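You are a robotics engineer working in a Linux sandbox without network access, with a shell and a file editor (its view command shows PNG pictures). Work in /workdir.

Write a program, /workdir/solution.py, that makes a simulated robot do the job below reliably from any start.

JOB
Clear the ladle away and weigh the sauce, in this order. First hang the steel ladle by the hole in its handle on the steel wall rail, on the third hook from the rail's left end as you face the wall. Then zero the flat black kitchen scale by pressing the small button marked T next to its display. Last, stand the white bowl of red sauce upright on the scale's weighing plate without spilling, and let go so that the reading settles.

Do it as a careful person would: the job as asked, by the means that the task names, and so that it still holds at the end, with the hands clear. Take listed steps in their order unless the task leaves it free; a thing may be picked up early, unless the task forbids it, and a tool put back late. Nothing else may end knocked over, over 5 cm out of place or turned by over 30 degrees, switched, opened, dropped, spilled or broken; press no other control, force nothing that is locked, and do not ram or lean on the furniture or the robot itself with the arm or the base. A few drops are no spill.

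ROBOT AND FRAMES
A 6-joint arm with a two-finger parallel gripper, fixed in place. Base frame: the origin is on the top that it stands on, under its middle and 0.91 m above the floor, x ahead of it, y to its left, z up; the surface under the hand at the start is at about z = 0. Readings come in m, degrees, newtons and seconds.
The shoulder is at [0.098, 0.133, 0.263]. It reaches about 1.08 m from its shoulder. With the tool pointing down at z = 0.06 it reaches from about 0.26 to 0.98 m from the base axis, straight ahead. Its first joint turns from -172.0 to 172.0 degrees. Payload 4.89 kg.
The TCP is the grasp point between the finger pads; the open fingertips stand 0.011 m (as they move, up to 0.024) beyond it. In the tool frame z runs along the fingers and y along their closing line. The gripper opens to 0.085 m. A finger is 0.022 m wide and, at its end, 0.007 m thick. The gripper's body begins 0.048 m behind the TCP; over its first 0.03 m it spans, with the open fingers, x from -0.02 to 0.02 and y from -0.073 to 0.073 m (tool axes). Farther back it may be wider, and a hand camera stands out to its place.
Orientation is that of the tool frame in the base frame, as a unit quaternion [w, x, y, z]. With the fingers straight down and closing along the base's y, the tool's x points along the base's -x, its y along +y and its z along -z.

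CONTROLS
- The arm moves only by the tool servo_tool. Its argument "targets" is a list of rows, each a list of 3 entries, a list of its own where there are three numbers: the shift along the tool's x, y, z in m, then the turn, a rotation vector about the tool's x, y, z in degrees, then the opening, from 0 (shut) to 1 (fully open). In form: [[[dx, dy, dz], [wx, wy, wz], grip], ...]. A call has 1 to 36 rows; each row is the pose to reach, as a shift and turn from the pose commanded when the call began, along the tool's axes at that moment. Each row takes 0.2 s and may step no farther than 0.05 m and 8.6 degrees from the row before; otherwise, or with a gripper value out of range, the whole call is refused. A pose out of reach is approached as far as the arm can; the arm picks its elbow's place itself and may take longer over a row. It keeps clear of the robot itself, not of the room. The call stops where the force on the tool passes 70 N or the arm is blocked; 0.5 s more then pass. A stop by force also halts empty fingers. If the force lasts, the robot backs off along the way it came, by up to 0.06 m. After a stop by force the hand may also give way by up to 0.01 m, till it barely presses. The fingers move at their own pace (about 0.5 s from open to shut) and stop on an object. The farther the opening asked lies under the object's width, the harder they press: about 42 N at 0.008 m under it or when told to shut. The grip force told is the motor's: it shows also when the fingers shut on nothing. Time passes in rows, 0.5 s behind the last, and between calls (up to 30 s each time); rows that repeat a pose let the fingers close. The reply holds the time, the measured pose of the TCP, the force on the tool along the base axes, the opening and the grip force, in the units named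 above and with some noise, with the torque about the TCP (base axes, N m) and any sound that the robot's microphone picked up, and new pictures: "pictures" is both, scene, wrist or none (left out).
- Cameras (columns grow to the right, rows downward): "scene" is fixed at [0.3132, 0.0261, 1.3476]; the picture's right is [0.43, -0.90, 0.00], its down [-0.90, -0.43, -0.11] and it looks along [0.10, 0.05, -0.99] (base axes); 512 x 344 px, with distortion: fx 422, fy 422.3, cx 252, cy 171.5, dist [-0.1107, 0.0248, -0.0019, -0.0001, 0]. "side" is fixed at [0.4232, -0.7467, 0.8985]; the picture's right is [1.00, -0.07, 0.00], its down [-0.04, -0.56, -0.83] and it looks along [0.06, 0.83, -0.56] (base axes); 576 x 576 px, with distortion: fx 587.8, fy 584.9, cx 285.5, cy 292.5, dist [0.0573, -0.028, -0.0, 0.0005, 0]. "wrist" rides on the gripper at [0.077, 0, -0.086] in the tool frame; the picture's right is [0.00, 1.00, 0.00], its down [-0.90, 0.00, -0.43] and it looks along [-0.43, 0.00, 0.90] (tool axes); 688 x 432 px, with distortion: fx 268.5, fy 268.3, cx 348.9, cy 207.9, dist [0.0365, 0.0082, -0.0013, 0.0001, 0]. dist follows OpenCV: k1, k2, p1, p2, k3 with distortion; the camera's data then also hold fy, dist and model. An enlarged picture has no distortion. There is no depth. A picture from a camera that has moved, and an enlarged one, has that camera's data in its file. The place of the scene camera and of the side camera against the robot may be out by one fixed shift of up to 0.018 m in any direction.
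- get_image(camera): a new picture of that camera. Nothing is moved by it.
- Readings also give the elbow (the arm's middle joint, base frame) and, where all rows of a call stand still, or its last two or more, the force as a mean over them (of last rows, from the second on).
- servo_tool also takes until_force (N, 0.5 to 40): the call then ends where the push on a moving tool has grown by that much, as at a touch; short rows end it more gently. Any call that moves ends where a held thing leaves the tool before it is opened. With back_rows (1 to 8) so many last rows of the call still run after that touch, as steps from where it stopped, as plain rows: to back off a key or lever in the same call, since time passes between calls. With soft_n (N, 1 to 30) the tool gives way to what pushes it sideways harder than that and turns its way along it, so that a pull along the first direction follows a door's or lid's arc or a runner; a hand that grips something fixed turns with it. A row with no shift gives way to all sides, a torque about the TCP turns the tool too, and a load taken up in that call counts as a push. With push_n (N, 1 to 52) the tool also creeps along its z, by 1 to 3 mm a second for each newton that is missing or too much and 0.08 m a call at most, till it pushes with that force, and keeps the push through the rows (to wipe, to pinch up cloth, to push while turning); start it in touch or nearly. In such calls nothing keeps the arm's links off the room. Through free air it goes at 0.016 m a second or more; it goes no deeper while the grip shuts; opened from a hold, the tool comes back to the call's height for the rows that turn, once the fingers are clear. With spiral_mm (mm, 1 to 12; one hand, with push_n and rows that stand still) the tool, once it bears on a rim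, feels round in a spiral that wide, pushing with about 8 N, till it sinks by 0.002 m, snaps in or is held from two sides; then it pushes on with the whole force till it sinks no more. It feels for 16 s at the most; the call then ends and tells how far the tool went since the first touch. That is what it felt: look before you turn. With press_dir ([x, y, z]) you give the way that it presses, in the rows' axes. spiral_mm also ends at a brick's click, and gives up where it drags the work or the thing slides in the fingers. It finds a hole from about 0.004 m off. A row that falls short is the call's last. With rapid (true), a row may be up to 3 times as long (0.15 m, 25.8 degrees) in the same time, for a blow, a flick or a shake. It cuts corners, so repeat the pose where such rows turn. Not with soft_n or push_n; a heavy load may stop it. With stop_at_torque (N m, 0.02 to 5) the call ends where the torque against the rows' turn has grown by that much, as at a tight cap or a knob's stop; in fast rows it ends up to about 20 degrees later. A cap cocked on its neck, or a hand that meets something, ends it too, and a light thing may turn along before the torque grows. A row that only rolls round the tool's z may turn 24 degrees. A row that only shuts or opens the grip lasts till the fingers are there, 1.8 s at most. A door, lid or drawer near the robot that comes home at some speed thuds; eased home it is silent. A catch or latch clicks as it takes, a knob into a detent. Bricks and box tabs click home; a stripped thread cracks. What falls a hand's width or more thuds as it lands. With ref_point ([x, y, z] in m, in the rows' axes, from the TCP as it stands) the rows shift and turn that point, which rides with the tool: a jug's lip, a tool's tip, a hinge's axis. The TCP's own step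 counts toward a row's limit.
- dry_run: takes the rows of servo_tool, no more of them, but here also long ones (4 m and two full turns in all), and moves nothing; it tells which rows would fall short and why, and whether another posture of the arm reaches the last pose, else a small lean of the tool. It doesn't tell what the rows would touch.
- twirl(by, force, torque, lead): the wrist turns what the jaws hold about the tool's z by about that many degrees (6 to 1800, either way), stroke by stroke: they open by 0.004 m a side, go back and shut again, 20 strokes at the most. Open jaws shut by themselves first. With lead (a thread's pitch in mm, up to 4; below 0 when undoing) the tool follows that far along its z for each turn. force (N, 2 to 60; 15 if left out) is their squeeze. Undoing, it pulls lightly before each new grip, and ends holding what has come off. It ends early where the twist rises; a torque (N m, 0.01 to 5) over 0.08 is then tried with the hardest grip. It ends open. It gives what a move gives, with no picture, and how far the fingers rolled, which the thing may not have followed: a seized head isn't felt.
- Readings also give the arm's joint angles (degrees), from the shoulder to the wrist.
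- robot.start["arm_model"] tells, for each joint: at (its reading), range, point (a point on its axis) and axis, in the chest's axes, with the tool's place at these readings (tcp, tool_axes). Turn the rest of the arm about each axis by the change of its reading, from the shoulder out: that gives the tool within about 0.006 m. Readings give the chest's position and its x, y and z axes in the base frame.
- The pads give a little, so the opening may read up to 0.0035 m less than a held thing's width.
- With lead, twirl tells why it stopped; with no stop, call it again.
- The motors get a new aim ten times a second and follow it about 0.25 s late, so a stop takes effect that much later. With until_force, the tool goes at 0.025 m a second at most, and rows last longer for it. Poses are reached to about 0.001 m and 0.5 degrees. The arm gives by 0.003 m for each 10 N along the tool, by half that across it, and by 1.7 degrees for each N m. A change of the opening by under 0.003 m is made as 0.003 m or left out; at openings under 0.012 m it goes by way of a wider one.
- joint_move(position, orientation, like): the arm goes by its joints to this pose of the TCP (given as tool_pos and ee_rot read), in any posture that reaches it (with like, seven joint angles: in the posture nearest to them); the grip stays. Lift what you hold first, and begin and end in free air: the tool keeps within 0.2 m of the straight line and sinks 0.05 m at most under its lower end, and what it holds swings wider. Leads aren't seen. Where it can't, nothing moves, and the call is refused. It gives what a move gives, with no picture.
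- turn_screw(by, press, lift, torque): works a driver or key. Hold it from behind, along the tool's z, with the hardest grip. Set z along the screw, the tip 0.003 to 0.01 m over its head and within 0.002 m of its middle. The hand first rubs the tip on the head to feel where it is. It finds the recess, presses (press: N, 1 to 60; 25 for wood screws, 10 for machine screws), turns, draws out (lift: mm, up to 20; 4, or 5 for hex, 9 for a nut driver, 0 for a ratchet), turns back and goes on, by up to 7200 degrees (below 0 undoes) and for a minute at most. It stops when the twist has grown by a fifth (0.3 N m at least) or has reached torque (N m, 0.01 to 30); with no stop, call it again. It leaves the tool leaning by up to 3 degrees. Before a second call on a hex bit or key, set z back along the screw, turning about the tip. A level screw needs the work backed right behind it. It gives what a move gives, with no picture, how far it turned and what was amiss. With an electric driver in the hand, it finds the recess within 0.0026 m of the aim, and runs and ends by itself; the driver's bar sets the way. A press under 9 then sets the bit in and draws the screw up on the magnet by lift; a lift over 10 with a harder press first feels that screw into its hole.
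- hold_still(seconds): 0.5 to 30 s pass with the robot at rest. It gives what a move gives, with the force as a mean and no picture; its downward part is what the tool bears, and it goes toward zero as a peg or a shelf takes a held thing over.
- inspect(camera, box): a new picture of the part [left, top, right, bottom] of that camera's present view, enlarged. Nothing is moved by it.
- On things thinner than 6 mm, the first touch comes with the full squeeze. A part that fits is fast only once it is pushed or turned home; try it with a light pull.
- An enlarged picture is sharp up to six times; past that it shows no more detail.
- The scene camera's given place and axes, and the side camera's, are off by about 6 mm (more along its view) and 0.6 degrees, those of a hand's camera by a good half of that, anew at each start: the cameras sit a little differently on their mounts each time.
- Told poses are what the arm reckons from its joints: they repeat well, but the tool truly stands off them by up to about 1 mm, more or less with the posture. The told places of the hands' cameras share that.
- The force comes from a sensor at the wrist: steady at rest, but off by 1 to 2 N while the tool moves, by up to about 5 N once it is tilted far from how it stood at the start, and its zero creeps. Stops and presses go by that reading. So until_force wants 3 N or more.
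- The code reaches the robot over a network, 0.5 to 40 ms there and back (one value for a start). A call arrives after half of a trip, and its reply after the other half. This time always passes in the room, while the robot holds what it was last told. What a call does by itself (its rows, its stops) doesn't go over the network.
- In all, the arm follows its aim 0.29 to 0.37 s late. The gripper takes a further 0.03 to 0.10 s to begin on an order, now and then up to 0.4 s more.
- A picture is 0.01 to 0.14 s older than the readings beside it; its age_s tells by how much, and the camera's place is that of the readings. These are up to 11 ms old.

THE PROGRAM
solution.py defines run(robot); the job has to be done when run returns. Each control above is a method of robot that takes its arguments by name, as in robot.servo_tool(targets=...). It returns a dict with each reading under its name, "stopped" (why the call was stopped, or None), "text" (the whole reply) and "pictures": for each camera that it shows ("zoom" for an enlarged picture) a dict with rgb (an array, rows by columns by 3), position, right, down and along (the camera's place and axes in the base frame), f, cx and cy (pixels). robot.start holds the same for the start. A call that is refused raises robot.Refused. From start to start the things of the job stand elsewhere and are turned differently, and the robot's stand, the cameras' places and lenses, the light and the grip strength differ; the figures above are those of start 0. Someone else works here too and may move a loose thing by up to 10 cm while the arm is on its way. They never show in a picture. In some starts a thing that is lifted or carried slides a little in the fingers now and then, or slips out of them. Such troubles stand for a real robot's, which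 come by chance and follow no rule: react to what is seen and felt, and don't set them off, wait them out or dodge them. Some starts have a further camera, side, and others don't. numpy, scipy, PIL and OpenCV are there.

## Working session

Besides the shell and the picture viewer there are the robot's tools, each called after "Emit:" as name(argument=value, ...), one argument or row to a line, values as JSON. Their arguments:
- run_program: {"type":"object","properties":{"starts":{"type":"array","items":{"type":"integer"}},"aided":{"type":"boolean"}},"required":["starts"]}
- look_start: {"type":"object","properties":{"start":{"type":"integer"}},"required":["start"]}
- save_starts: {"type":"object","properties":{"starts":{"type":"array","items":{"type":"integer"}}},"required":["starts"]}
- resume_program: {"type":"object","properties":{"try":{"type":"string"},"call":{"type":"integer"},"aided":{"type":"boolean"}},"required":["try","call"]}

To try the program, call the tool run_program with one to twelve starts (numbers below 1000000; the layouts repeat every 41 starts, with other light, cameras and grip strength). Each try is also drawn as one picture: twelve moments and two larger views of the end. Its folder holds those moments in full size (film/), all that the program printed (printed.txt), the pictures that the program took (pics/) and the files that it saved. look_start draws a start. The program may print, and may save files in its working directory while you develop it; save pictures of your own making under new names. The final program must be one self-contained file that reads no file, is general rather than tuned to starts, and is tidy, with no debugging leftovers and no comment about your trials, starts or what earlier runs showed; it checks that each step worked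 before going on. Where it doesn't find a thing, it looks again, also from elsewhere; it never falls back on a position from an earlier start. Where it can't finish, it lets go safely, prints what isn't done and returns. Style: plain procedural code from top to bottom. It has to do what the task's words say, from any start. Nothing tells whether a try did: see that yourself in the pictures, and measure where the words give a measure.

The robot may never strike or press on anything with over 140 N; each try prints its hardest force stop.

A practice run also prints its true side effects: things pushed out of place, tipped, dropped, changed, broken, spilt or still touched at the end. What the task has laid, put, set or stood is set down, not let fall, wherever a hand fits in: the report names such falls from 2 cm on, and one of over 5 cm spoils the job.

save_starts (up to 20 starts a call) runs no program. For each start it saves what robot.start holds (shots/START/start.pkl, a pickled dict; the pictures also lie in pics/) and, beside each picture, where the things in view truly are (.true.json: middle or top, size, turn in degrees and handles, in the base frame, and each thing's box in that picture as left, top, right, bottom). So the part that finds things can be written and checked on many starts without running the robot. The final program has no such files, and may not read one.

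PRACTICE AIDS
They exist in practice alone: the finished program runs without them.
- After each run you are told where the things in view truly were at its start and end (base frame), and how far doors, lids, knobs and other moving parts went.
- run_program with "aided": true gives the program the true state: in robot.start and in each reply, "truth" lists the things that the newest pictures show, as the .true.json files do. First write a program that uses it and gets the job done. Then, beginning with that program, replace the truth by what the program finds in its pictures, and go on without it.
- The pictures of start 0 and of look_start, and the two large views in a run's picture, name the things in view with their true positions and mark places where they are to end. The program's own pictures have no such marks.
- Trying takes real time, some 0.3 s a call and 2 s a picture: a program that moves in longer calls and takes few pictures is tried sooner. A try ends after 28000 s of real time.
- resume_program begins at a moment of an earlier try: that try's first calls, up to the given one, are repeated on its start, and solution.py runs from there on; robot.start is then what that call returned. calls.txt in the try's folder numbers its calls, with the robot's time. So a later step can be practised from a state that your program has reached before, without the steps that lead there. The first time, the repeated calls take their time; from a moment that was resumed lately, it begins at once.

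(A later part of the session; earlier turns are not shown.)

View /workdir/dev/a.png

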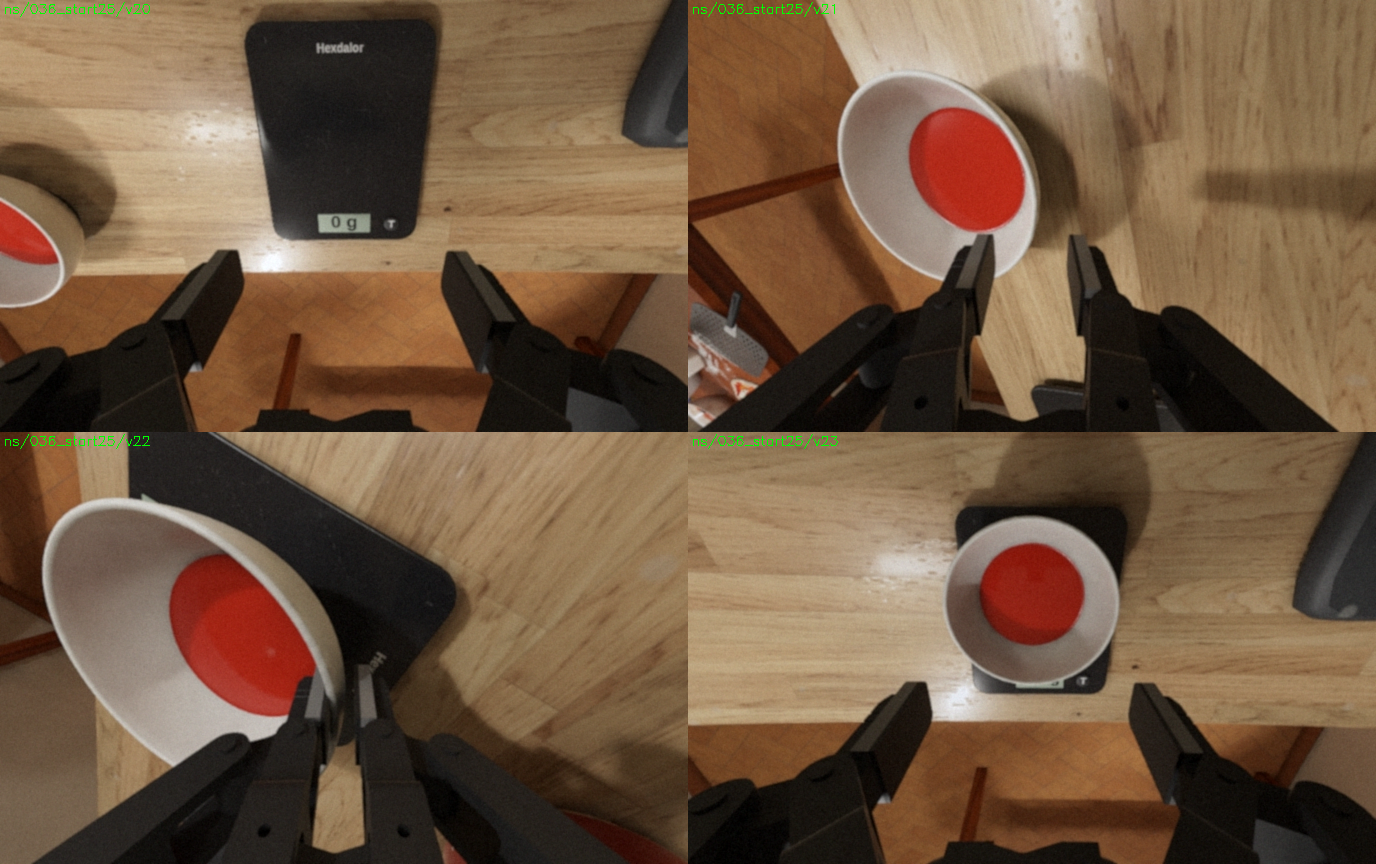

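```bash
cd /workdir; wc -l src/*.py solution.py; cat src/p1.py src/p2.py
```

```text
    38 src/dbg.py
    15 src/e10.py
     9 src/e11.py
    34 src/e8.py
    10 src/e9.py
    67 src/p1.py
   304 src/p2.py
   284 src/p3.py
   191 src/p4.py
   620 src/p5.py
     8 src/res.py
  1504 solution.py
  3084 total
"""Hang the ladle on the third hook, zero the scale, and stand the bowl of sauce on it.

Places are in metres along the room's axes: the base frame, turned so that x runs along
the wall to the right and y points into it. Angles are in degrees. Things are found by
fitting their outlines to the edges in the wrist camera's pictures.
"""
from itertools import cycle
from types import SimpleNamespace

import cv2
import numpy as np
from scipy.spatial.transform import Rotation

X, Y, Z = np.eye(3)

# The arm and its hand.
HUB = np.array([0.06, 0.0, 0.263])
UPPER_ARM, FOREARM, WRIST_OFFSET, WRIST_DROP, HAND_LENGTH = 0.425, 0.392, 0.134, 0.1, 0.242
JOINT_LOW = np.array([-170, -90, 8, -64, -165, -172])
JOINT_HIGH = np.array([170, 110, 157, 270, 165, 172])
CAMERA = np.array([0.077, 0.0, -0.086])
FULL_OPENING = 0.085
FINGERTIP = 0.0245
STRAIGHT_WRIST = 10
# Past this angle of the first joint the arm leans over backwards; it can come round only upright, by these steps.
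LEANING_BACK = 110
UPRIGHT_TURN = [(158, -8, 18, 190), (150, -2, 14, 190), (100, -2, 14, 190), (70, -5, 14, 190), (25, -5, 14, 190),
                (-20, -5, 14, 190), (-60, -2, 14, 190), (-100, 0, 14, 190), (-100, 2, 18, 150)]

# What is known at present: the robot's last reply, the room, and the things found in it.
S = SimpleNamespace()


class Trouble(Exception):
    """A step that could not be done."""


# ---------------------------------------------------------------- geometry

def unit(v):
    return v / (np.linalg.norm(v, axis=-1, keepdims=True) + 1e-12)


def turn(axis, degrees):
    """Rotation matrices about one axis, for one angle or an array of them."""
    return Rotation.from_rotvec(np.radians(degrees)[..., None] * axis).as_matrix()


def heading(degrees):
    angle = np.radians(degrees)[..., None]
    return np.cos(angle) * X + np.sin(angle) * Y


def frame(z, x_hint):
    """The tool's axes, with the fingers along z and the camera on the side of x_hint."""
    z = unit(z)
    x = unit(x_hint - z * (x_hint @ z))
    return np.column_stack([x, np.cross(z, x), z])


def flat_distance(a, b):
    return np.linalg.norm(a[..., :2] - b[..., :2], axis=-1)


def combinations(*choices):
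    """Rows with one value from each of the choices, in every combination; the first row holds the first values."""
    return np.stack(np.meshgrid(*choices), -1).reshape(-1, len(choices))


# ---------------------------------------------------------------- the arm's model

# How far the tiles stand out from the wall.
TILES = 0.006


def forward(q):
    """Key points of the arm and the tool's pose, for rows of six joint angles."""
    q1, q2, q3, q4, q5, q6 = np.radians(np.atleast_2d(q)).T[:, :, None]
    out = (np.cos(q1) * X + np.sin(q1) * Y) @ S.axes
    side = np.cross(Z, out)
    hub = HUB @ S.axes + 0 * out
    elbow = hub + UPPER_ARM * (np.sin(q2) * out + np.cos(q2) * Z)
    wrist = elbow + FOREARM * (np.sin(q2 + q3) * out + np.cos(q2 + q3) * Z)
    link = np.cos(q2 + q3 - q4) * out - np.sin(q2 + q3 - q4) * Z
    centre = wrist + WRIST_OFFSET * side + WRIST_DROP * link
    z = np.cos(q5) * side - np.sin(q5) * np.cross(link, side)
    x = -np.cos(q6) * link - np.sin(q6) * np.cross(z, link)
    return SimpleNamespace(hub=hub, out=out, side=side, elbow=elbow, wrist=wrist, link=link, centre=centre,
                           p=centre + HAND_LENGTH * z, R=np.stack([x, np.cross(z, x), z], -1))


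def inverse(p, R, wrist=1):
    """Joint angles for rows of tool poses, facing forward with the elbow up; NaN if there are none.

    The wrist can be bent either way, as its sign says.
    """
    R = S.axes @ R.reshape(-1, 3, 3)
    x, z = R[..., 0], R[..., 2]
    v = np.atleast_2d(p) @ S.axes.T - HAND_LENGTH * z - HUB
    radius = np.hypot(v[:, 0], v[:, 1])
    q1 = np.arctan2(v[:, 1], v[:, 0]) - np.arcsin(WRIST_OFFSET / np.maximum(radius, WRIST_OFFSET))
    out = heading(np.degrees(q1))
    side = np.cross(Z, out)
    link = np.reshape(wrist, (-1, 1)) * unit(np.cross(z, side))
    w = v - WRIST_DROP * link
    reach, height = np.sum(w * out, 1), w[:, 2]
    bend = (reach ** 2 + height ** 2 - UPPER_ARM ** 2 - FOREARM ** 2) / (2 * UPPER_ARM * FOREARM)
    q3 = np.arccos(np.clip(bend, -1, 1))
    q2 = np.arctan2(reach, height) - np.arctan2(FOREARM * np.sin(q3), UPPER_ARM + FOREARM * np.cos(q3))
    q4 = q2 + q3 - np.arctan2(-link[:, 2], np.sum(link * out, 1))
    q5 = wrist * np.arccos(np.clip(np.sum(z * side, 1), -1, 1))
    q6 = np.arctan2(np.sum(x * np.cross(link, z), 1), -np.sum(x * link, 1))
    q = np.degrees(np.column_stack([q1, q2, q3, q4, q5, q6]))
    q[:, 3] = (q[:, 3] + 77) % 360 - 77
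    singular = (radius < WRIST_OFFSET + 0.02) | (np.abs(q[:, 4]) < STRAIGHT_WRIST)
    q[singular | np.any((q < JOINT_LOW) | (q > JOINT_HIGH), 1)] = np.nan
    return q


def spheres(q, opening, load):
    """The arm as spheres: centres, radii and the part that each belongs to."""
    a = forward(q)
    w = opening / 2
    links = [('shoulder', a.hub, a.hub + 0.15 * a.side, 0.062, 4),
             ('upper arm', 0.8 * a.hub + 0.2 * a.elbow + 0.138 * a.side, a.elbow + 0.138 * a.side, 0.048, 9),
             ('elbow', a.elbow + 0.01 * a.side, a.elbow + 0.16 * a.side, 0.066, 4),
             ('forearm', a.elbow, a.wrist, 0.044, 11),
             ('wrist', a.wrist - 0.015 * a.side, a.wrist + WRIST_OFFSET * a.side, 0.048, 5),
             ('wrist', a.centre - 0.125 * a.link, a.centre + 0.01 * a.link, 0.048, 5)]
    balls = [(part, c, r) for part, start, end, r, n in links for c in np.linspace(start, end, n)]
    hand = [('wrist', (0, 0, -0.27), 0.05), ('hand', (0.081, 0, -0.097), 0.022),
            ('hand', (0.05, 0, -0.115), 0.015), ('hand', (-0.043, 0, -0.11), 0.028)]
    hand += [('hand', (0, 0, z), 0.043) for z in np.linspace(-0.24, -0.09, 6)]
    for s in (-1, 1):
        hand += [('finger', (0, s * (w + 0.004), 0.012), 0.013), ('finger', (0, s * (w + 0.008), -0.012), 0.014),
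                 ('hand', (0, s * (0.8 * w + 0.022), -0.038), 0.018), ('hand', (0, s * (0.4 * w + 0.036), -0.066), 0.022)]
    hand += [('load', c, r) for c, r in load]
    balls += [(part, a.p + a.R @ np.array(c), r) for part, c, r in hand]
    parts, centres, radii = zip(*balls)
    return np.stack(centres, 1), np.array(radii), np.array(parts)


def keep_out():
    """Upright boxes with rounded corners (low corner, high corner, rounding) that the arm avoids.

    The furniture is placed by the wall and the third hook. Until that is found, each piece is
    taken to come as near as the hook's possible places allow.
    """
    x, left = S.hook_range if S.hook is None else (S.hook[0],) * 2
    y, far = S.wall, 3.0
    boxes = {'counter': ((-far, -far, -far), (far, far, 0), 0),
             'wall': ((-far, y - TILES, -far), (far, far, far), 0),
             'cupboard': ((x + 0.05, y - 0.335, 0.6), (far, far, far), 0),
             'knobs': ((x + 0.38, y - 0.375, 0.68), (far, far, 0.76), 0),
             'rail': ((x - 0.26, y - 0.078, 0.51), (far, far, 0.585), 0),
             'shelf': ((-far, y - 0.24, 0.78), (left - 0.3, far, 0.84), 0),
             'jars': ((-far, y - 0.23, 0.8), (left - 0.56, far, 0.98), 0),
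             'bracket': ((-far, y - 0.07, 0.66), (left - 0.38, far, 0.8), 0),
             'bottles': ((-far, y - 0.14, 0), (left - 0.2, far, 0.27), 0),
             'tap': ((-far, y - 0.32, 0), (left - 0.66, far, 0.42), 0),
             'blender': ((x + 0.4, y - 0.142, 0), (x + 0.46, y - 0.142, 0.39), 0.09),
             'mixer': ((x + 0.61, y - 0.48, 0), (far, far, 0.36), 0)}
    boxes.update(S.loose)
    return boxes


def box_distance(points, low, high, rounding):
    d = np.maximum(np.array(low) - points, points - np.array(high))
    flat = np.hypot(*np.maximum(d[..., :2], 0).T).T + np.minimum(d[..., :2].max(-1), 0) - rounding
    return np.hypot(np.maximum(flat, 0), np.maximum(d[..., 2], 0)) + np.minimum(np.maximum(flat, d[..., 2]), 0)


def stand_distance(points):
    """Distance to the robot's plate, column and camera pole."""
    points = points @ S.axes.T
    return np.min([box_distance(points, (-0.125, -0.215, 0), (0.152, 0.13, 0.1), 0),
                   box_distance(points, (HUB[0], 0, 0), (HUB[0], 0, 0.33), 0.072),
                   box_distance(points, (-0.087, -0.16, 0), (-0.087, -0.16, 0.92), 0.055),
                   box_distance(points, (-0.087, -0.23, 0.81), (-0.06, -0.16, 0.93), 0.05)], 0)


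def distances(q, touch=(), opening=None, load=None):
    """How far each of the arm's spheres is from each thing and from the arm; fingers and load may meet those in touch."""
    q = np.atleast_2d(q)
    opening = S.reply['width'] if opening is None else opening
    centres, radii, parts = spheres(np.nan_to_num(q), opening, S.load if load is None else load)
    outer = np.isin(parts, ('wrist', 'hand', 'finger', 'load'))
    gaps = [np.where(parts != 'shoulder', stand_distance(centres) - radii + 0.03 * ~outer, 1)]
    for name, box in keep_out().items():
        exempt = np.isin(parts, ('finger', 'load', 'hand' if name in ('ladle', 'bowl') else '')) & (name in touch)
        exempt |= (parts != 'load') & (name == 'over the bowl')
        exempt |= np.isin(parts, ('shoulder', 'upper arm')) & (name == 'bottles')
        gaps.append(np.where(exempt, 1, box_distance(centres, *box) - radii))
    for these, those in ((outer, np.isin(parts, ('shoulder', 'upper arm'))),
                         (np.isin(parts, ('hand', 'finger', 'load')), np.isin(parts, ('elbow', 'forearm')))):
        between = np.linalg.norm(centres[:, these, None] - centres[:, None, those], axis=-1)
        gaps.append((between - radii[those]).min(2) - radii[these] + 0.01)
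    return np.where(np.isnan(q[:, :1]), -1.0, np.hstack(gaps))


def clearance(q, touch=(), opening=None, load=None):
    return distances(q, touch, opening, load).min(1)


def choose(points, turns, shifts, costs, enough, touch=(), opening=None, load=None, wrists=(1,)):
    """Ways to hold the tool at rows of poses, the best first, each with its clearance and joint angles.

    The arm also needs room with the tool moved by each of the shifts. More than `enough` counts for nothing.
    """
    ways = []
    for k, wrist in enumerate(wrists):
        room = np.min([clearance(inverse(points + shift, turns, wrist), touch, opening, load) for shift in shifts], 0)
        merit = np.minimum(room, enough) - costs - 0.003 * k
        ways += [SimpleNamespace(row=row, p=points[row], R=turns[row], wrist=wrist, room=room[row], merit=merit[row])
                 for row in np.argsort(-merit)[:6]]
    return sorted(ways, key=lambda way: -way.merit)


def line(p0, R0, p1, R1, step):
    """The tool's poses along a straight move, after the first one."""
    spin = Rotation.from_matrix(R0.T @ R1).as_rotvec()
    n = int(max(np.linalg.norm(p1 - p0) / step, np.linalg.norm(spin) / min(0.12, 5 * step))) + 1
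    share = np.arange(1, n + 1)[:, None] / n
    return p0 + share * (p1 - p0), R0 @ Rotation.from_rotvec(share * spin).as_matrix()


def legs(a, b):
    """Joint waypoints from a to b; where the wrist passes through its straight posture, it alone moves."""
    if a[4] * b[4] > 0:
        return [a, b]
    middle, bend = a + (b - a) * a[4] / (a[4] - b[4]), np.sign(a[4]) * 15 * np.eye(6)[4]
    return [a, middle + bend, middle - bend, b]


def plan(start, goal, margin):
    """Joint waypoints from start to goal that keep this far from the room, or None."""
    at_ends = np.minimum(distances([start, goal]), margin) - 0.003

    def free(a, b):
        stops = legs(a, b)
        q = np.vstack([np.linspace(c, d, int(np.abs(d - c).max() / 2.5) + 2) for c, d in zip(stops, stops[1:])])
        ramps = at_ends + margin / 25 * np.abs(q[:, None] - np.array([start, goal]))[..., :5].max(2, keepdims=True)
        arm = forward(q)
        over_the_base = np.sum((arm.centre - arm.hub) * arm.out, 1) * np.sign(LEANING_BACK - start[0]) < 0.06
        return not over_the_base.any() and np.all(distances(q) >= np.minimum(ramps.min(1), margin))

    def branch(tree, i):
        return [] if i is None else branch(tree, tree[i][1]) + [tree[i][0]]

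    def nearest(tree, q):
        return int(np.argmin([np.sum((node - q) ** 2) for node, _ in tree]))

    path = [start, goal] if free(start, goal) else None
    trees = [[(start, None)], [(goal, None)]]
    for k in range(0 if path else 1500):
        grown, other = trees[k % 2], trees[1 - k % 2]
        aim = start + S.random.random() * (goal - start) + S.random.normal(size=6) * min(15 + k / 8, 70)
        i = nearest(grown, aim)
        step = np.clip(aim, JOINT_LOW, JOINT_HIGH) - grown[i][0]
        new = grown[i][0] + step * min(1, 25 / (np.abs(step).max() + 1e-9))
        if abs(new[4]) > STRAIGHT_WRIST and free(grown[i][0], new):
            grown.append((new, i))
            j = nearest(other, new)
            if free(new, other[j][0]):
                path = branch(grown, len(grown) - 1) + branch(other, j)[::-1]
                path = path[::-1] if k % 2 else path
                break
    if path is None:
        return None
    short, i = [], 0
    while i < len(path) - 1:
        j = next(j for j in range(len(path) - 1, i, -1) if j == i + 1 or free(path[i], path[j]))
        short, i = short + legs(path[i], path[j])[1:], j
    return short


# ---------------------------------------------------------------- moving

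def pose():
    w, x, y, z = S.reply['ee_rot']
    return np.array(S.reply['tool_pos']) @ S.axes, S.axes.T @ Rotation.from_quat([x, y, z, w]).as_matrix()


def joints():
    return np.delete(np.array(S.reply['joint angles'], float), 2)


def follow(points, turns, feel=None):
    """Lead the tool through these poses, ending early at a touch of `feel` newtons. True if it got there."""
    for k in range(0, len(points), 35):
        p, R = pose()
        shifts = (points[k:k + 35] - p) @ R
        spins = Rotation.from_matrix(R.T @ turns[k:k + 35]).as_rotvec(degrees=True)
        rows = [[shift.tolist(), spin.tolist(), S.grip] for shift, spin in zip(shifts, spins)]
        options = {'targets': rows, 'until_force': feel} if feel else {'targets': rows + rows[-1:]}
        S.reply = S.robot.servo_tool(**options)
        if S.reply['stopped'] or np.linalg.norm(pose()[0] - points[k:k + 35][-1]) > 0.006:
            return False
    return True


def straight(p, R=None, step=0.03, feel=None):
    p0, R0 = pose()
    return follow(*line(p0, R0, p, R0 if R is None else R, step), feel)


def back_off(distance):
    p, R = pose()
    return straight(p - distance * R[:, 2], step=0.015)


def set_grip(opening):
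    """Set the fingers to an opening in metres, and give the opening that they come to."""
    S.grip = opening / FULL_OPENING
    S.reply = S.robot.servo_tool(targets=[[[0, 0, 0], [0, 0, 0], S.grip]] * 3)
    return S.reply['width']


def rest(seconds=0.5):
    """Stand still, and give the upward force on the tool."""
    S.reply = S.robot.hold_still(seconds=seconds)
    return S.reply['force'][2]


def glide(goal):
    """Follow a line of joint angles with the tool. True if it got there."""
    q = np.linspace(joints(), goal, 400)
    arm = forward(q)
    turned = Rotation.from_matrix(arm.R[:-1].transpose(0, 2, 1) @ arm.R[1:]).magnitude()
    steps = np.maximum(np.linalg.norm(np.diff(arm.p, axis=0), axis=1) / 0.035, turned / 0.115)
    way = np.cumsum(np.maximum(steps, np.abs(q[1] - q[0]).max() / 9))
    rows = np.minimum(np.searchsorted(way, np.linspace(0, way[-1], int(way[-1]) + 2)[1:]) + 1, 399)
    return follow(arm.p[rows], arm.R[rows])


def swing(goal):
    """Move by the joints, which takes the wrist through its straight posture. True if it got there."""
    arm = forward(goal)
    x, y, z, w = Rotation.from_matrix(S.axes @ arm.R[0]).as_quat().tolist()
    try:
        S.reply = S.robot.joint_move(position=(S.axes @ arm.p[0]).tolist(), orientation=[w, x, y, z],
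                                     like=np.insert(goal, 2, 0).tolist())
    except S.robot.Refused:
        return False
    return not S.reply['stopped']


def go_to(goal):
    """Go to these joint angles through free air, with less and less margin until there is a way. True if it got there."""
    for margin in (0.025, 0.015, 0.008, 0.008, 0.002):
        path = plan(joints(), goal, margin)
        if path is not None:
            return all(glide(q) if q[4] * joints()[4] > 0 else swing(q) for q in path)
    return False


def travel(p, R, wrist=1):
    """Go to a pose through free air. True if the tool got there."""
    goal = inverse(p, R, wrist)[0]
    return clearance(goal)[0] > -0.003 and go_to(goal) and np.linalg.norm(pose()[0] - p) < 0.01


def face_forward():
    """Bring an arm that leans over backwards round, between its column and the camera pole."""
    steps = [np.array([*angles, 90, joints()[5]]) for angles in UPRIGHT_TURN]
    if joints()[0] > LEANING_BACK and go_to(steps[0]):
        for q in steps[1:]:
            if joints()[0] > LEANING_BACK:
                glide(q)
            elif clearance(np.linspace(joints(), q, 20)).min() > 0.005:
                swing(q)
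```

```bash
cd /workdir; cat src/p5.py
```

```text
# ---------------------------------------------------------------- looking around

# Camera places over the counter and the spots that they face, from the foot of the third hook.
OVERVIEWS = [((0.1, -0.55, 0.5), (0.1, -0.27)), ((0.04, -0.27, 0.36), (0.02, -0.17)), ((0.3, -0.5, 0.42), (0.33, -0.33)),
             ((0.22, -0.3, 0.42), (0.2, -0.12)), ((0.02, -0.45, 0.4), (-0.05, -0.4)), ((0.0, -0.33, 0.45), (-0.15, -0.15))]


def find_wall():
    """Turn the room's axes to the wall."""
    view = view_of(S.robot.start['pictures']['wrist'])
    for spin in (-45, -45, 45, 45, 0):
        direction, distance, clearness = wall_in(view)
        if clearness > 15.5:
            S.axes, S.wall = turn(Z, direction - 90), distance + TILES
            return
        p, R = pose()
        straight(p, R @ turn(Z, spin * np.sign(joints()[5] or 1)), feel=5)
        view = picture()
    raise Trouble('the wall behind the counter was not found')


def narrow_hook_range():
    """Rule out the places along the wall for the hook that would put the furniture where the arm now is."""
    places, rooms = np.linspace(0.4 if joints()[0] > LEANING_BACK else 0.35, 0.41, 7), []
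    for x in places:
        S.hook_range = x, x
        rooms.append(clearance(joints())[0])
    S.hook_range = places[np.array(rooms) > min(max(rooms), -0.01) - 0.005][[0, -1]]


def find_hook():
    """Face the rail, learn how the camera sits on the hand, and count the hooks."""
    narrow_hook_range()
    face_forward()
    set_grip(FULL_OPENING)
    for x, back in ((0.34, 0.27), (0.28, 0.27), (0.42, 0.3), (0.34, 0.33), (0.22, 0.3)):
        if not travel(np.array([x, S.wall - back, 0.485]), frame(Y + 0.08 * Z, Z)):
            continue
        if not S.camera_shift.any():
            shift, match = camera_shift_in(picture(hide_hand=False))
            S.camera_shift = shift * (match > 0.4)
        S.hook = third_hook_in(picture())
        if S.hook is not None:
            S.wall = S.hook[1] + 0.061
            return
    raise Trouble('the third hook was not found')


def counter_corners():
    return (0.08, S.wall - COUNTER_DEPTH), (S.hook[0] + 0.65, S.wall)


def note_bowl(view):
    """Keep the bowl's place if the picture shows it."""
    foot, match = bowl_in(view, *counter_corners())
    if match > 0.4:
        S.bowl = foot
        S.loose['bowl'] = foot, foot + RIM_HEIGHT * Z, RIM_RADIUS
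        S.loose['over the bowl'] = foot, foot + Z, RIM_RADIUS
    return match > 0.4


def note_scale(place, match):
    """Keep the scale's place if it fits well."""
    if match > 0.42:
        S.scale = place
        body = rectangle(*SCALE_BODY, 2)[0] @ turn(Z, place[2]).T + np.append(place[:2], SCALE_TOP)
        S.loose['scale'] = body.min(0) - Z, body.max(0), 0.005
    return match > 0.42


def overview():
    """A picture of the counter from the next of the places above it that can be reached."""
    set_grip(FULL_OPENING)
    for _ in OVERVIEWS:
        camera, spot = [S.hook * (1, 1, 0) + np.append(point, 0)[:3] for point in next(S.overviews)]
        R = frame(spot - camera, Y) @ turn(Y, 13.0)
        p = camera - R @ CAMERA
        if clearance(inverse(p, R))[0] > 0.01 and travel(p, R):
            view = counter_picture()
            note_scale(*scale_in(view, *counter_corners()))
            note_bowl(view)
            return view
    raise Trouble('the arm cannot get over the counter')


def survey():
    """Find the scale and the bowl, and give a first place for the ladle if it shows."""
    best = None, 0.4
    for _ in range(2 * len(OVERVIEWS)):
        best = max(best, ladle_in(overview()), key=lambda fit: fit[1])
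        if S.scale is not None and S.bowl is not None:
            return best[0]
    raise Trouble('the scale or the bowl was not found')


def look_at(spot, side, distance=0.16):
    """A close picture of a spot, with the camera towards the heading `side` of the hand if there is room; else None."""
    set_grip(FULL_OPENING)
    choices = [(spin, tilt, towards) for spin in range(-180, 180, 30) for tilt, towards in
               [(0, 0)] + [(tilt, towards) for tilt in (15, 30) for towards in range(0, 360, 60)]]
    turns = np.array([turn(heading(towards), tilt) @ frame(-Z, heading(side + spin)) for spin, tilt, towards in choices])
    points = spot - turns @ (-0.02, 0, distance) + S.random.normal(0, 0.008, 3)
    for way in choose(points, turns, [0], np.abs(choices) @ (0.00005, 0.0002, 0), 0.025):
        if way.room > 0.005 and travel(way.p, way.R):
            return counter_picture()
    return None


# ---------------------------------------------------------------- handling the ladle

LADLE_OPENING = 0.04
# The ladle as spheres in its own axes.
LADLE_BALLS = [((-0.05, 0, -0.002), 0.015), ((-0.02, 0, 0.004), 0.01), ((0.02, 0, -0.004), 0.01),
               ((0.05, 0, -0.01), 0.01), ((0.08, 0, -0.013), 0.01), ((0.118, 0, 0.013), 0.031)]
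# Places for the curl, from the hook: before its tip, over its bend, and just past resting on it.
BEFORE_HOOK, OVER_HOOK, ON_HOOK = np.array([(0, -0.045, 0.027), (0, 0, 0.027), (0, 0, 0.003)])


def find_ladle(expected):
    """The ladle's place on the counter, once a close look has confirmed it; None if it is nowhere to be seen."""
    for enough in np.linspace(0.38, 0.28, 2 * len(OVERVIEWS)):
        for _ in range(0 if expected is None else 3):
            p, R = lying(expected)
            view = look_at(p[0] + 0.06 * R[0, :, 0], expected[2] + 180, 0.17)
            if view is None:
                break
            note_bowl(view)
            place, match = ladle_in(view, expected)
            dlog('ladle', place, match)
            if match < enough:
                break
            if flat_distance(place, expected) < 0.03 and abs((place[2] - expected[2] + 180) % 360 - 180) < 20:
                return place
            expected = place
        place, match = ladle_in(overview())
        dlog('ladle far', place, match)
        expected = place if match > enough - 0.04 else None
    return None


def on_its_side(roll):
    return 25 < abs(roll) < 135


def lowest_fingertip(R, opening):
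    """How far the fingers reach below the tool's point, for rows of its axes."""
    return np.abs(R[..., 2, :]) @ (0.011, opening / 2 + 0.007, FINGERTIP - 0.0135 * (opening / FULL_OPENING) ** 2)


def handle_grips(places, slants):
    """Tool poses that take the handle, for rows of the ladle's places and of the hand's slants.

    A slant is the hand's tilt towards the curl, its lean across the handle, its spin, which is 0
    with the camera on the curl's side and else 180, and its shift along the handle.
    """
    tilt, lean, spin, shift = np.atleast_2d(slants).T
    origins, axes = lying(places)
    p = origins + (axes @ np.column_stack([shift, 0 * shift, np.interp(shift, *STRIP[12:, :2].T)])[..., None])[..., 0]
    R = turn(Z, np.atleast_2d(places)[:, 2]) @ turn(X, lean) @ turn(Y, -tilt) @ turn(Z, spin) @ frame(-Z, -X)
    height = np.maximum(lowest_fingertip(R, 0.003), lowest_fingertip(R, LADLE_OPENING)) + 0.0025
    return p + R[..., 2] * ((height - p[:, 2]) / R[:, 2, 2])[:, None], R


def ladle_ways(points, turns, costs):
    """The ways to take or leave the ladle with the tool at rows of poses."""
    shifts = [-back * turns[..., 2] for back in (0, 0.03, 0.07)]
    return choose(points, turns, shifts, costs, 0.016, ('counter',), LADLE_OPENING, [], (1, -1))


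def best_grip(place, *choices):
    """The best way to take the handle, given the choices for each part of the slant; the first are the most wanted."""
    slants = combinations(*choices)
    return ladle_ways(*handle_grips(place, slants), np.abs(slants - slants[0]) @ (0.0001, 0.0005, 0.000005, 0.2))[0]


def note_hold(p, R):
    """Keep the ladle's origin and axes in the tool's axes."""
    S.hold = p, R
    S.load = [(p + R @ centre, radius) for centre, radius in LADLE_BALLS]


def under_the_hand():
    """Where the ladle should lie if it has dropped straight out of the hand."""
    p, R = pose()
    x, y, _ = R @ S.hold[1][:, 0]
    return np.array([p[0], min(p[1], S.wall - 0.12), np.degrees(np.arctan2(y, x)), 0])


def holding():
    """Whether there is still something between the fingers."""
    rest()
    if S.reply['width'] < 0.0015:
        S.load = []
    return bool(S.load)


def release(opening, back):
    set_grip(opening)
    S.load = []
    back_off(back)


def take_ladle(place, way):
    """Grip the handle in this way. True if the fingers have it, by its edges or by its faces."""
    p, R = way.p, way.R
    set_grip(LADLE_OPENING)
    if not travel(p - 0.06 * R[:, 2], R, way.wrist):
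        return False
    straight(p, R, 0.01, feel=4)
    if np.linalg.norm(pose()[0] - p) < 0.004:
        width = set_grip(0)
        faces = 0.0015 < width < 0.008
        if faces or 0.011 < width < 0.021:
            roll = np.copysign(90, place[3]) if faces else 180 * round(place[3] / 180)
            origin, axes = lying(np.append(place[:3], roll))
            note_hold((origin[0] - p) @ R, R.T @ axes[0])
            return True
    release(LADLE_OPENING, 0.07)
    return False


def rake_ladle(place):
    """Draw a ladle that lies against the wall into the open, with the shut fingertips behind its handle.

    True if there was room for that.
    """
    origin, axes = lying(place)
    handle = origin + np.insert(STRIP[14:18, :2], 1, 0, 1) @ axes[0].T
    spot, lean, tilt, spin = combinations(range(4), (30, 40, 50), (0, 20, -20, 35, -35), (0, 90, 180, 270)).T
    turns = turn(X, lean) @ turn(Y, tilt) @ turn(Z, spin) @ frame(-Z, X)
    reach = np.abs(turns) @ (0.011, 0.007, FINGERTIP)
    points = np.column_stack([handle[spot, 0] - FINGERTIP * turns[:, 0, 2],
                              np.minimum(handle[spot, 1] + 0.035, S.wall - TILES - 0.002) - reach[:, 1], reach[:, 2] + 0.003])
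    costs = 0.4 * np.maximum(handle[spot, 1] - S.wall + 0.03, 0) + 0.0001 * np.abs(tilt) + 0.004 * S.random.random(4)[spot]
    above, out = 0.05 * Z, -0.07 * Y
    way = choose(points, turns, [0, above, out, above + out], costs, 0.01, ('counter', 'wall'), 0.0, wrists=(1, -1))[0]
    dlog('rake', way.room, way.wrist, spot[way.row], lean[way.row], tilt[way.row], spin[way.row], S.wall - handle[:, 1])
    set_grip(0)
    if way.room < 0 or not travel(way.p + above + out / 2, way.R, way.wrist):
        return False
    if not straight(way.p + above, way.R, 0.01, feel=5):
        straight(pose()[0] - 0.004 * Y)
    straight(pose()[0] - above, step=0.01, feel=5)
    straight(pose()[0] + out, step=0.01, feel=12)
    back_off(0.06)
    return True


def free_spots(near):
    """Rows of x, y and heading for the ladle, the nearest first, that are in the open and easy to grip."""
    grid = np.mgrid[-0.1:0.26:0.04, -0.42:-0.1:0.04, 0:360:30].reshape(3, -1).T + (S.hook[0], S.hook[1], 0)
    spots = np.vstack([near[:3], grid])
    p, R = lying(np.insert(spots, 3, 0, 1))
    balls = p[:, None] + np.array([centre for centre, _ in LADLE_BALLS]) @ R.transpose(0, 2, 1)
    gaps = [box_distance(balls * (1, 1, 0), *box) for name, box in keep_out().items() if name != 'counter']
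    gaps += [stand_distance(balls), balls[..., 1] - (S.wall - COUNTER_DEPTH) - 0.02]
    spots = spots[np.min(gaps, (0, 2)) > 0.065]
    p, R = handle_grips(np.insert(spots, 3, 45, 1), (20, 0, 0, 0))
    spots = spots[np.minimum(*[clearance(inverse(p + up * Z, R), ('counter',), LADLE_OPENING, []) for up in (0, 0.07)]) > 0.015]
    return spots[np.argsort(flat_distance(spots, near) + 0.001 * np.abs((spots[:, 2] - near[2] + 180) % 360 - 180))]


def lay_ladle_down(near, rolls):
    """Lay the held ladle on a free spot with one of these rolls. Gives the place where it should come to lie."""
    places = np.array([np.append(spot, roll) for spot in free_spots(near)[:60] for roll in rolls]).reshape(-1, 4)
    origins, axes = lying(places)
    turns = axes @ S.hold[1].T
    points = origins - turns @ S.hold[0] - 0.002 * Z
    points[:, 2] = np.maximum(points[:, 2], lowest_fingertip(turns, LADLE_OPENING) + 0.001)
    for way in ladle_ways(points, turns, 0.0001 * np.arange(len(points))):
        p, R = pose()
        if way.room < 0.003:
            continue
        if np.linalg.norm(p - way.p) < 0.04 and np.trace(R.T @ way.R) > 2.2 and way.wrist * joints()[4] > 0:
            arrived = straight(way.p + 0.005 * Z, way.R, 0.01)
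        else:
            arrived = straight(p + max(0.08 - p[2], 0) * Z, step=0.015) and travel(way.p + 0.05 * Z, way.R, way.wrist)
        if not holding():
            return under_the_hand()
        if arrived:
            straight(way.p, way.R, 0.01, feel=4)
            release(LADLE_OPENING, 0.07)
            return np.append(places[way.row, :3], np.copysign(55, places[way.row, 3]))
    raise Trouble('there is no room to lay the ladle down')


def see_curl(view, side):
    """The grip as the picture shows it, or None."""
    grip, match = curl_in(view, side)
    dlog('curl', grip, match, pose()[0] + pose()[1] @ grip[:3] - S.hook)
    if match < 0.36:
        return None
    p, R = held(grip, side)
    note_hold(p[0], R[0])
    return grip


def hanging_way(side, wrists):
    """The best way to hold the ladle about upright with its curl at the hook."""
    leans = np.array([0, -4, 4, -8, 8, -12, 12])
    turns = turn(X, leans) @ np.column_stack([-Z, -side * Y, -side * X]) @ S.hold[1].T
    points = S.hook - turns @ (S.hold[0] + S.hold[1] @ CURL)
    shifts = BEFORE_HOOK - 0.03 * Y, BEFORE_HOOK, OVER_HOOK, ON_HOOK
    way = choose(points, turns, shifts, 0.0004 * np.abs(leans), 0.012, ('rail',), LADLE_OPENING, wrists=wrists)[0]
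    dlog('hang room', way.room, way.wrist, leans[way.row])
    return way


def curl_from_hook():
    p, R = pose()
    return p + R @ (S.hold[0] + S.hold[1] @ CURL) - S.hook


def bring_to_hook(side):
    """Carry the curl over the hook's tip and lower it onto the bend. True once it rests there."""
    way = hanging_way(side, (1, -1))
    if way.room < 0 or not travel(way.p + BEFORE_HOOK - 0.03 * Y, way.R, way.wrist):
        return False
    aim, seen = BEFORE_HOOK, True
    for _ in range(12):
        if aim is BEFORE_HOOK:
            way = hanging_way(side, (way.wrist,))
            if way.room < -0.003:
                break
            straight(way.p + aim, way.R, 0.01, feel=6)
        else:
            straight(pose()[0] + aim - curl_from_hook(), step=0.005, feel=6)
        if not holding():
            return False
        view = picture()
        hook, match = hook_near(view, S.hook)
        dlog('hook', hook - S.hook, match)
        if aim is BEFORE_HOOK and match > 0.15 and np.linalg.norm(hook - S.hook) < 0.008:
            S.hook = hook
        seen_before, seen = seen, see_curl(view, side) is not None
        off = curl_from_hook()
        over_bend = np.abs(off[:2]).max() < 0.0045 and off[2] > -0.006
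        if aim is ON_HOOK and over_bend and (off[2] < 0.008 or not seen):
            return True
        if not seen and not seen_before:
            break
        if not seen:
            aim = BEFORE_HOOK
        elif aim is BEFORE_HOOK:
            aim = OVER_HOOK if np.linalg.norm(off - BEFORE_HOOK) < 0.008 else BEFORE_HOOK
        else:
            aim = ON_HOOK if over_bend else OVER_HOOK if aim is ON_HOOK or off[1] > -0.008 else BEFORE_HOOK
    straight(pose()[0] + max(OVER_HOOK[2] - curl_from_hook()[2], 0) * Z, step=0.005, feel=4)
    straight(pose()[0] - 0.08 * Y, step=0.01, feel=4)
    return False


def ladle_hangs():
    """Look at the hook from a little way off."""
    S.loose['ladle'] = S.hook - (0.05, 0.035, 0.21), S.hook + (0.05, 0.035, 0), 0
    set_grip(FULL_OPENING)
    for offset in ((0, -0.2, -0.08), (-0.04, -0.17, -0.1), (0.04, -0.22, -0.1)):
        way = choose(S.hook + [offset], frame(Y, Z)[None], [0], 0, 0.02, wrists=np.sign(joints()[4]) * np.array([1, -1]))[0]
        if way.room > 0 and travel(way.p, way.R, way.wrist):
            rest(1.5)
            _, match = hanging_match(picture(), S.hook)
            dlog('hangs', _, match)
            if match > 0.33:
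                return True
    del S.loose['ladle']
    return False


def hang_ladle(expected):
    """Turn the ladle onto its side, since only a grip on the handle's faces can hang it, and hang it."""
    for _ in range(20):
        place = expected = find_ladle(expected)
        if place is None and ladle_hangs():
            return
        if place is None:
            raise Trouble('the ladle was not found')
        way = best_grip(place, (20, 12, 28, 5), 0, 0, 0)
        ready = on_its_side(place[3]) and way.room > 0.004
        if not ready:
            way = best_grip(place, (0, 15, -15, 30, -30), (0, 7, -7, 13, -13, 18, -18), (0, 180), (0, -0.02, 0.04))
        dlog('grip room', ready, way.room, way.wrist, way.row)
        if way.room < 0.002 and place[1] > S.wall - 0.08 and rake_ladle(place):
            continue
        if way.room < -0.006:
            raise Trouble('there is no room to grip the ladle')
        if not take_ladle(place, way):
            expected = None
            continue
        side = 1 if place[3] > 0 else -1
        if S.reply['width'] > 0.008:
            expected = lay_ladle_down(place, (30, -30) if abs(place[3]) < 90 else (140, -140))
            continue
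        if ready and straight(pose()[0] + 0.05 * Z, step=0.01) and see_curl(picture(), side) is not None:
            if straight(pose()[0] + 0.05 * Z, step=0.015) and bring_to_hook(side):
                release(0.034, 0.07)
                if ladle_hangs():
                    return
        expected = lay_ladle_down(place, (80 * side,)) if holding() else under_the_hand()
    raise Trouble('the ladle could not be hung')


# ---------------------------------------------------------------- the scale and the bowl

BOWL_OPENING = 0.034
# How high the bowl's foot is carried over the counter, and near the scale.
LOW_CARRY, HIGH_CARRY = 0.015, 0.032
RIM_GRIP = np.array([RIM_RADIUS - 0.003, 0, RIM_HEIGHT - 0.002])


def find_scale():
    """Confirm the scale's place from close by."""
    for _ in OVERVIEWS:
        view = look_at(np.append(S.scale[:2], SCALE_TOP) - 0.04 * heading(S.scale[2] + 90), S.scale[2] + 90, 0.19)
        if view is not None:
            note_bowl(view)
            if note_scale(*fit_scale(view, S.scale)):
                return
        overview()
    raise Trouble('the scale was not found')


def pressing_way():
    """The best way to stand the shut fingers on the T button: upright, or else tilted onto an edge of their tips."""
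    tilts = np.array([(0, 0)] + [np.multiply(tilt, way) for tilt in (10, 20, 30) for way in ((1, 0), (-1, 0), (0, 1), (0, -1))])
    spins, tilts = np.repeat(np.arange(-180, 180, 30), len(tilts)), np.tile(tilts, (12, 1))
    turns = turn(Z, S.scale[2] + spins) @ frame(-Z, Y) @ turn(X, tilts[:, 0]) @ turn(Y, tilts[:, 1])
    edges = np.column_stack([-0.01 * np.sign(tilts[:, 1]), 0.006 * np.sign(tilts[:, 0]), np.full(len(tilts), FINGERTIP)])
    button = np.append(S.scale[:2], SCALE_TOP) + turn(Z, S.scale[2]) @ BUTTON
    costs = 0.0003 * np.abs(tilts).sum(1) + 0.00001 * np.abs(spins)
    return choose(button - np.einsum('nij,nj->ni', turns, edges), turns, [0, 0.05 * Z], costs, 0.018,
                  ('scale', 'counter'), 0.0, wrists=(1, -1))[0]


def zero_scale():
    """Press the T button with the shut fingers until it clicks."""
    for _ in range(5):
        find_scale()
        way = pressing_way()
        p, R = way.p, way.R
        dlog('press room', way.room, way.wrist, way.row % 13)
        set_grip(0)
        if way.room < 0 or not travel(p + 0.05 * Z, R, way.wrist):
            continue
        place, match = fit_scale(counter_picture(), S.scale)
        dlog('scale again', place - S.scale, match)
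        if match < 0.3 or flat_distance(place, S.scale) > 0.004:
            continue
        straight(p + 0.015 * Z, R, 0.015, feel=5)
        straight(p - 0.008 * Z, R, 0.003, feel=8)
        clicked = 'click' in S.reply['text'] and abs(pose()[0][2] - p[2]) < 0.006
        dlog('press', pose()[0] - p, clicked)
        straight(p + 0.05 * Z, R, 0.015)
        if clicked:
            return
    raise Trouble('the T button did not click')


def find_bowl():
    """Confirm the bowl's place from close by."""
    for _ in range(2 * len(OVERVIEWS)):
        before = S.bowl
        view = look_at(S.bowl + RIM_HEIGHT * Z, 90)
        if view is None or not note_bowl(view):
            overview()
        elif flat_distance(S.bowl, before) < 0.04:
            return view
    raise Trouble('the bowl was not found')


def bowl_routes(shapes, side, count):
    """Tool poses that carry the bowl by its rim to the weighing plate, for rows of route shapes.

    A shape is the heading of the grip from the bowl's middle, its change by the end, its swing
    halfway, and the detour towards the counter's front. The camera is on `side` of the grip.
    """
    start, change, sway, detour = np.atleast_2d(shapes).T[..., None]
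    share = np.linspace(0, 1, count)
    bulge = 4 * share * (1 - share)
    feet = np.linspace(S.bowl, np.append(S.scale[:2], 0), count) * (1, 1, 0) - (detour * bulge)[..., None] * Y
    feet[..., 1] = np.maximum(feet[..., 1], min(S.bowl[1], S.scale[1], S.wall - COUNTER_DEPTH + 0.05))
    feet[..., 2] = np.interp(box_distance(feet, *S.loose['scale']), (0.07, 0.11), (HIGH_CARRY, LOW_CARRY))
    spins = turn(Z, np.ravel(start + change * share + sway * bulge)).reshape(-1, count, 3, 3)
    return feet + spins @ RIM_GRIP, spins @ frame(-Z - 0.306 * X, side * Y)


def best_bowl_route():
    """The poses of the route that keeps the arm clearest of the room with the least turning."""
    def merit(shapes, side):
        p, R = bowl_routes(shapes, side, 11)
        ends, turns = p[:, ::10] * (1, 1, 0) + np.outer(RIM_GRIP[2] + np.array([S.bowl[2], SCALE_TOP]), Z), R[:, ::10]
        q = inverse(np.hstack([p, ends, ends - 0.08 * turns[..., 2]]).reshape(-1, 3), np.hstack([R, turns, turns]))
        room = clearance(q, ('counter', 'scale', 'bowl'), BOWL_OPENING).reshape(len(p), -1).min(1)
        q = np.nan_to_num(q).reshape(len(p), -1, 6)
        room[np.abs(np.diff(q[:, :11], axis=1)).max((1, 2)) > 40] = -1
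        return np.minimum(room, 0.03) - np.abs(shapes) @ (0, 2e-5, 4e-5, 0.04) - 1e-5 * np.abs(q[:, 0] - joints()).max(1)

    fits = []
    for side, detour in ((1, 0), (-1, 0), (1, 0.12), (-1, 0.12)):
        shapes = np.mgrid[0:360:15, -40:41:40, 0:1, 0:1].reshape(4, -1).T + (S.random.uniform(0, 15), 0, 0, detour)
        guess = shapes[merit(shapes, side).argmax()]
        fits.append((*climb(lambda rows: merit(rows, side), guess, (15, 25, 15, 0.03), 5, 60), side))
    shape, best, side = max(fits, key=lambda fit: fit[1])
    dlog('route', shape, best, side)
    if best < -0.003:
        raise Trouble('there is no room to carry the bowl to the scale')
    way = flat_distance(S.bowl, S.scale) + 2 * abs(shape[3]) + 0.003 * (abs(shape[1]) + 4 * abs(shape[2]))
    return [poses[0] for poses in bowl_routes(shape, side, int(way / 0.015) + 3)]


def held_bowl(view, foot):
    """The place of the held bowl's foot in the tool's axes: as it was, unless the picture shows that it has slid."""
    p, R = pose()
    place, _ = climb(lambda feet: bowl_match(view, feet, 3), p + R @ foot, [0.005] * 3, 4)
    place, match = climb(lambda feet: bowl_match(view, feet, 1.5), place, [0.002] * 3, 4)
    dlog('held bowl', (place - p) @ R - foot, match, bowl_match(view, (p + R @ foot)[None], 1.5))
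    return (place - p) @ R if match > 0.25 and np.linalg.norm((place - p) @ R - foot) > 0.013 else foot


def scale_has_moved(view):
    """Whether the edges that show beside the held bowl no longer fit the scale's place."""
    places = S.scale + np.mgrid[-0.12:0.12:0.004, -0.12:0.12:0.004, 0:1].reshape(3, -1).T
    here, elsewhere = fit_scale(view, S.scale), fit_scale(view, places[scale_match(view, places, 3).argmax()])
    place, match = elsewhere if elsewhere[1] > here[1] + 0.04 else here
    dlog('scale under bowl', place - S.scale, match)
    return match < 0.08 or flat_distance(place, S.scale) > 0.012


def take_bowl(p, R):
    """Pinch the rim with the tool at this pose, if the bowl is still in its place. True if the fingers have it."""
    set_grip(BOWL_OPENING)
    if not travel(p - 0.07 * R[:, 2], R):
        return False
    foot, match = fit_bowl(counter_picture(), S.bowl, S.bowl[2])
    dlog('bowl again', foot - S.bowl, match)
    if match < 0.33 or flat_distance(foot, S.bowl) > 0.006:
        return False
    straight(p, R, 0.01, feel=5)
    if np.linalg.norm(pose()[0] - p) < 0.004 and 0.004 < set_grip(0) < 0.02:
        S.load = [((S.bowl + 0.04 * Z - p) @ R, RIM_RADIUS)]
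        return True
    release(BOWL_OPENING, 0.09)
    return False


def set_bowl_down():
    """Lower the bowl until it stands, and ease the grip."""
    p, _ = pose()
    straight(p * (1, 1, 0) + (RIM_HEIGHT - 0.008) * Z, step=0.004, feel=4)
    set_grip(S.reply['width'] + 0.003)


def carry_bowl():
    """Take the bowl by its rim and stand it on the weighing plate, or put it back if the scale has gone."""
    points, turns = best_bowl_route()
    p, R = np.append(points[0, :2], S.bowl[2] + RIM_GRIP[2]), turns[0]
    if not take_bowl(p, R):
        return
    foot = (S.bowl - p) @ R
    arrived = straight(points[0], R, 0.005) and follow(points, turns)
    if holding():
        view = counter_picture()
        foot = held_bowl(view, foot)
        if arrived and not scale_has_moved(view):
            straight(np.append(S.scale[:2], HIGH_CARRY) - pose()[1] @ foot, step=0.005)
        else:
            reached = np.linalg.norm(points - pose()[0], axis=1).argmin()
            follow(points[reached::-1], turns[reached::-1])
    p, R = pose()
    S.bowl = (p + R @ foot) * (1, 1, 0)
    if holding():
        set_bowl_down()
    release(BOWL_OPENING, 0.09)
    S.loose['bowl'] = S.bowl, S.bowl + (SCALE_TOP + RIM_HEIGHT) * Z, RIM_RADIUS


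def weigh_bowl():
    for _ in range(8):
        if scale_has_moved(find_bowl()):
            find_scale()
        dlog('bowl', S.bowl, S.scale)
        if flat_distance(S.bowl, S.scale) < 0.02:
            return
        carry_bowl()
    raise Trouble('the bowl could not be stood on the scale')


# ---------------------------------------------------------------- the job

def let_go_safely():
    """Set down whatever is held, and lift the hand clear."""
    if S.load and holding():
        p, R = pose()
        straight(np.append(p[:2], lowest_fingertip(R, LADLE_OPENING) + 0.002), step=0.01, feel=4)
        release(LADLE_OPENING, 0.06)
    p, R = pose()
    if p[2] < 0.15:
        straight(p + 0.08 * Z, feel=5)


def run(robot):
    S.robot, S.reply, S.random = robot, robot.start, np.random.default_rng(0)
    S.axes, S.camera_shift, S.grip = np.eye(3), np.zeros(3), 1.0
    S.hook = S.bowl = S.scale = S.wood = None
    S.load, S.loose, S.overviews = [], {}, cycle(OVERVIEWS)
    undone = ['hanging the ladle', 'zeroing the scale', 'weighing the bowl']
    try:
        find_wall()
        find_hook()
        hang_ladle(survey())
        undone.pop(0)
        zero_scale()
        undone.pop(0)
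        weigh_bowl()
        print('Done: the ladle hangs on the third hook, the scale was zeroed, and the bowl stands on it.')
    except (Trouble, robot.Refused) as trouble:
        print(f'Not done: {", ".join(undone)} ({trouble}).')
        let_go_safely()
```

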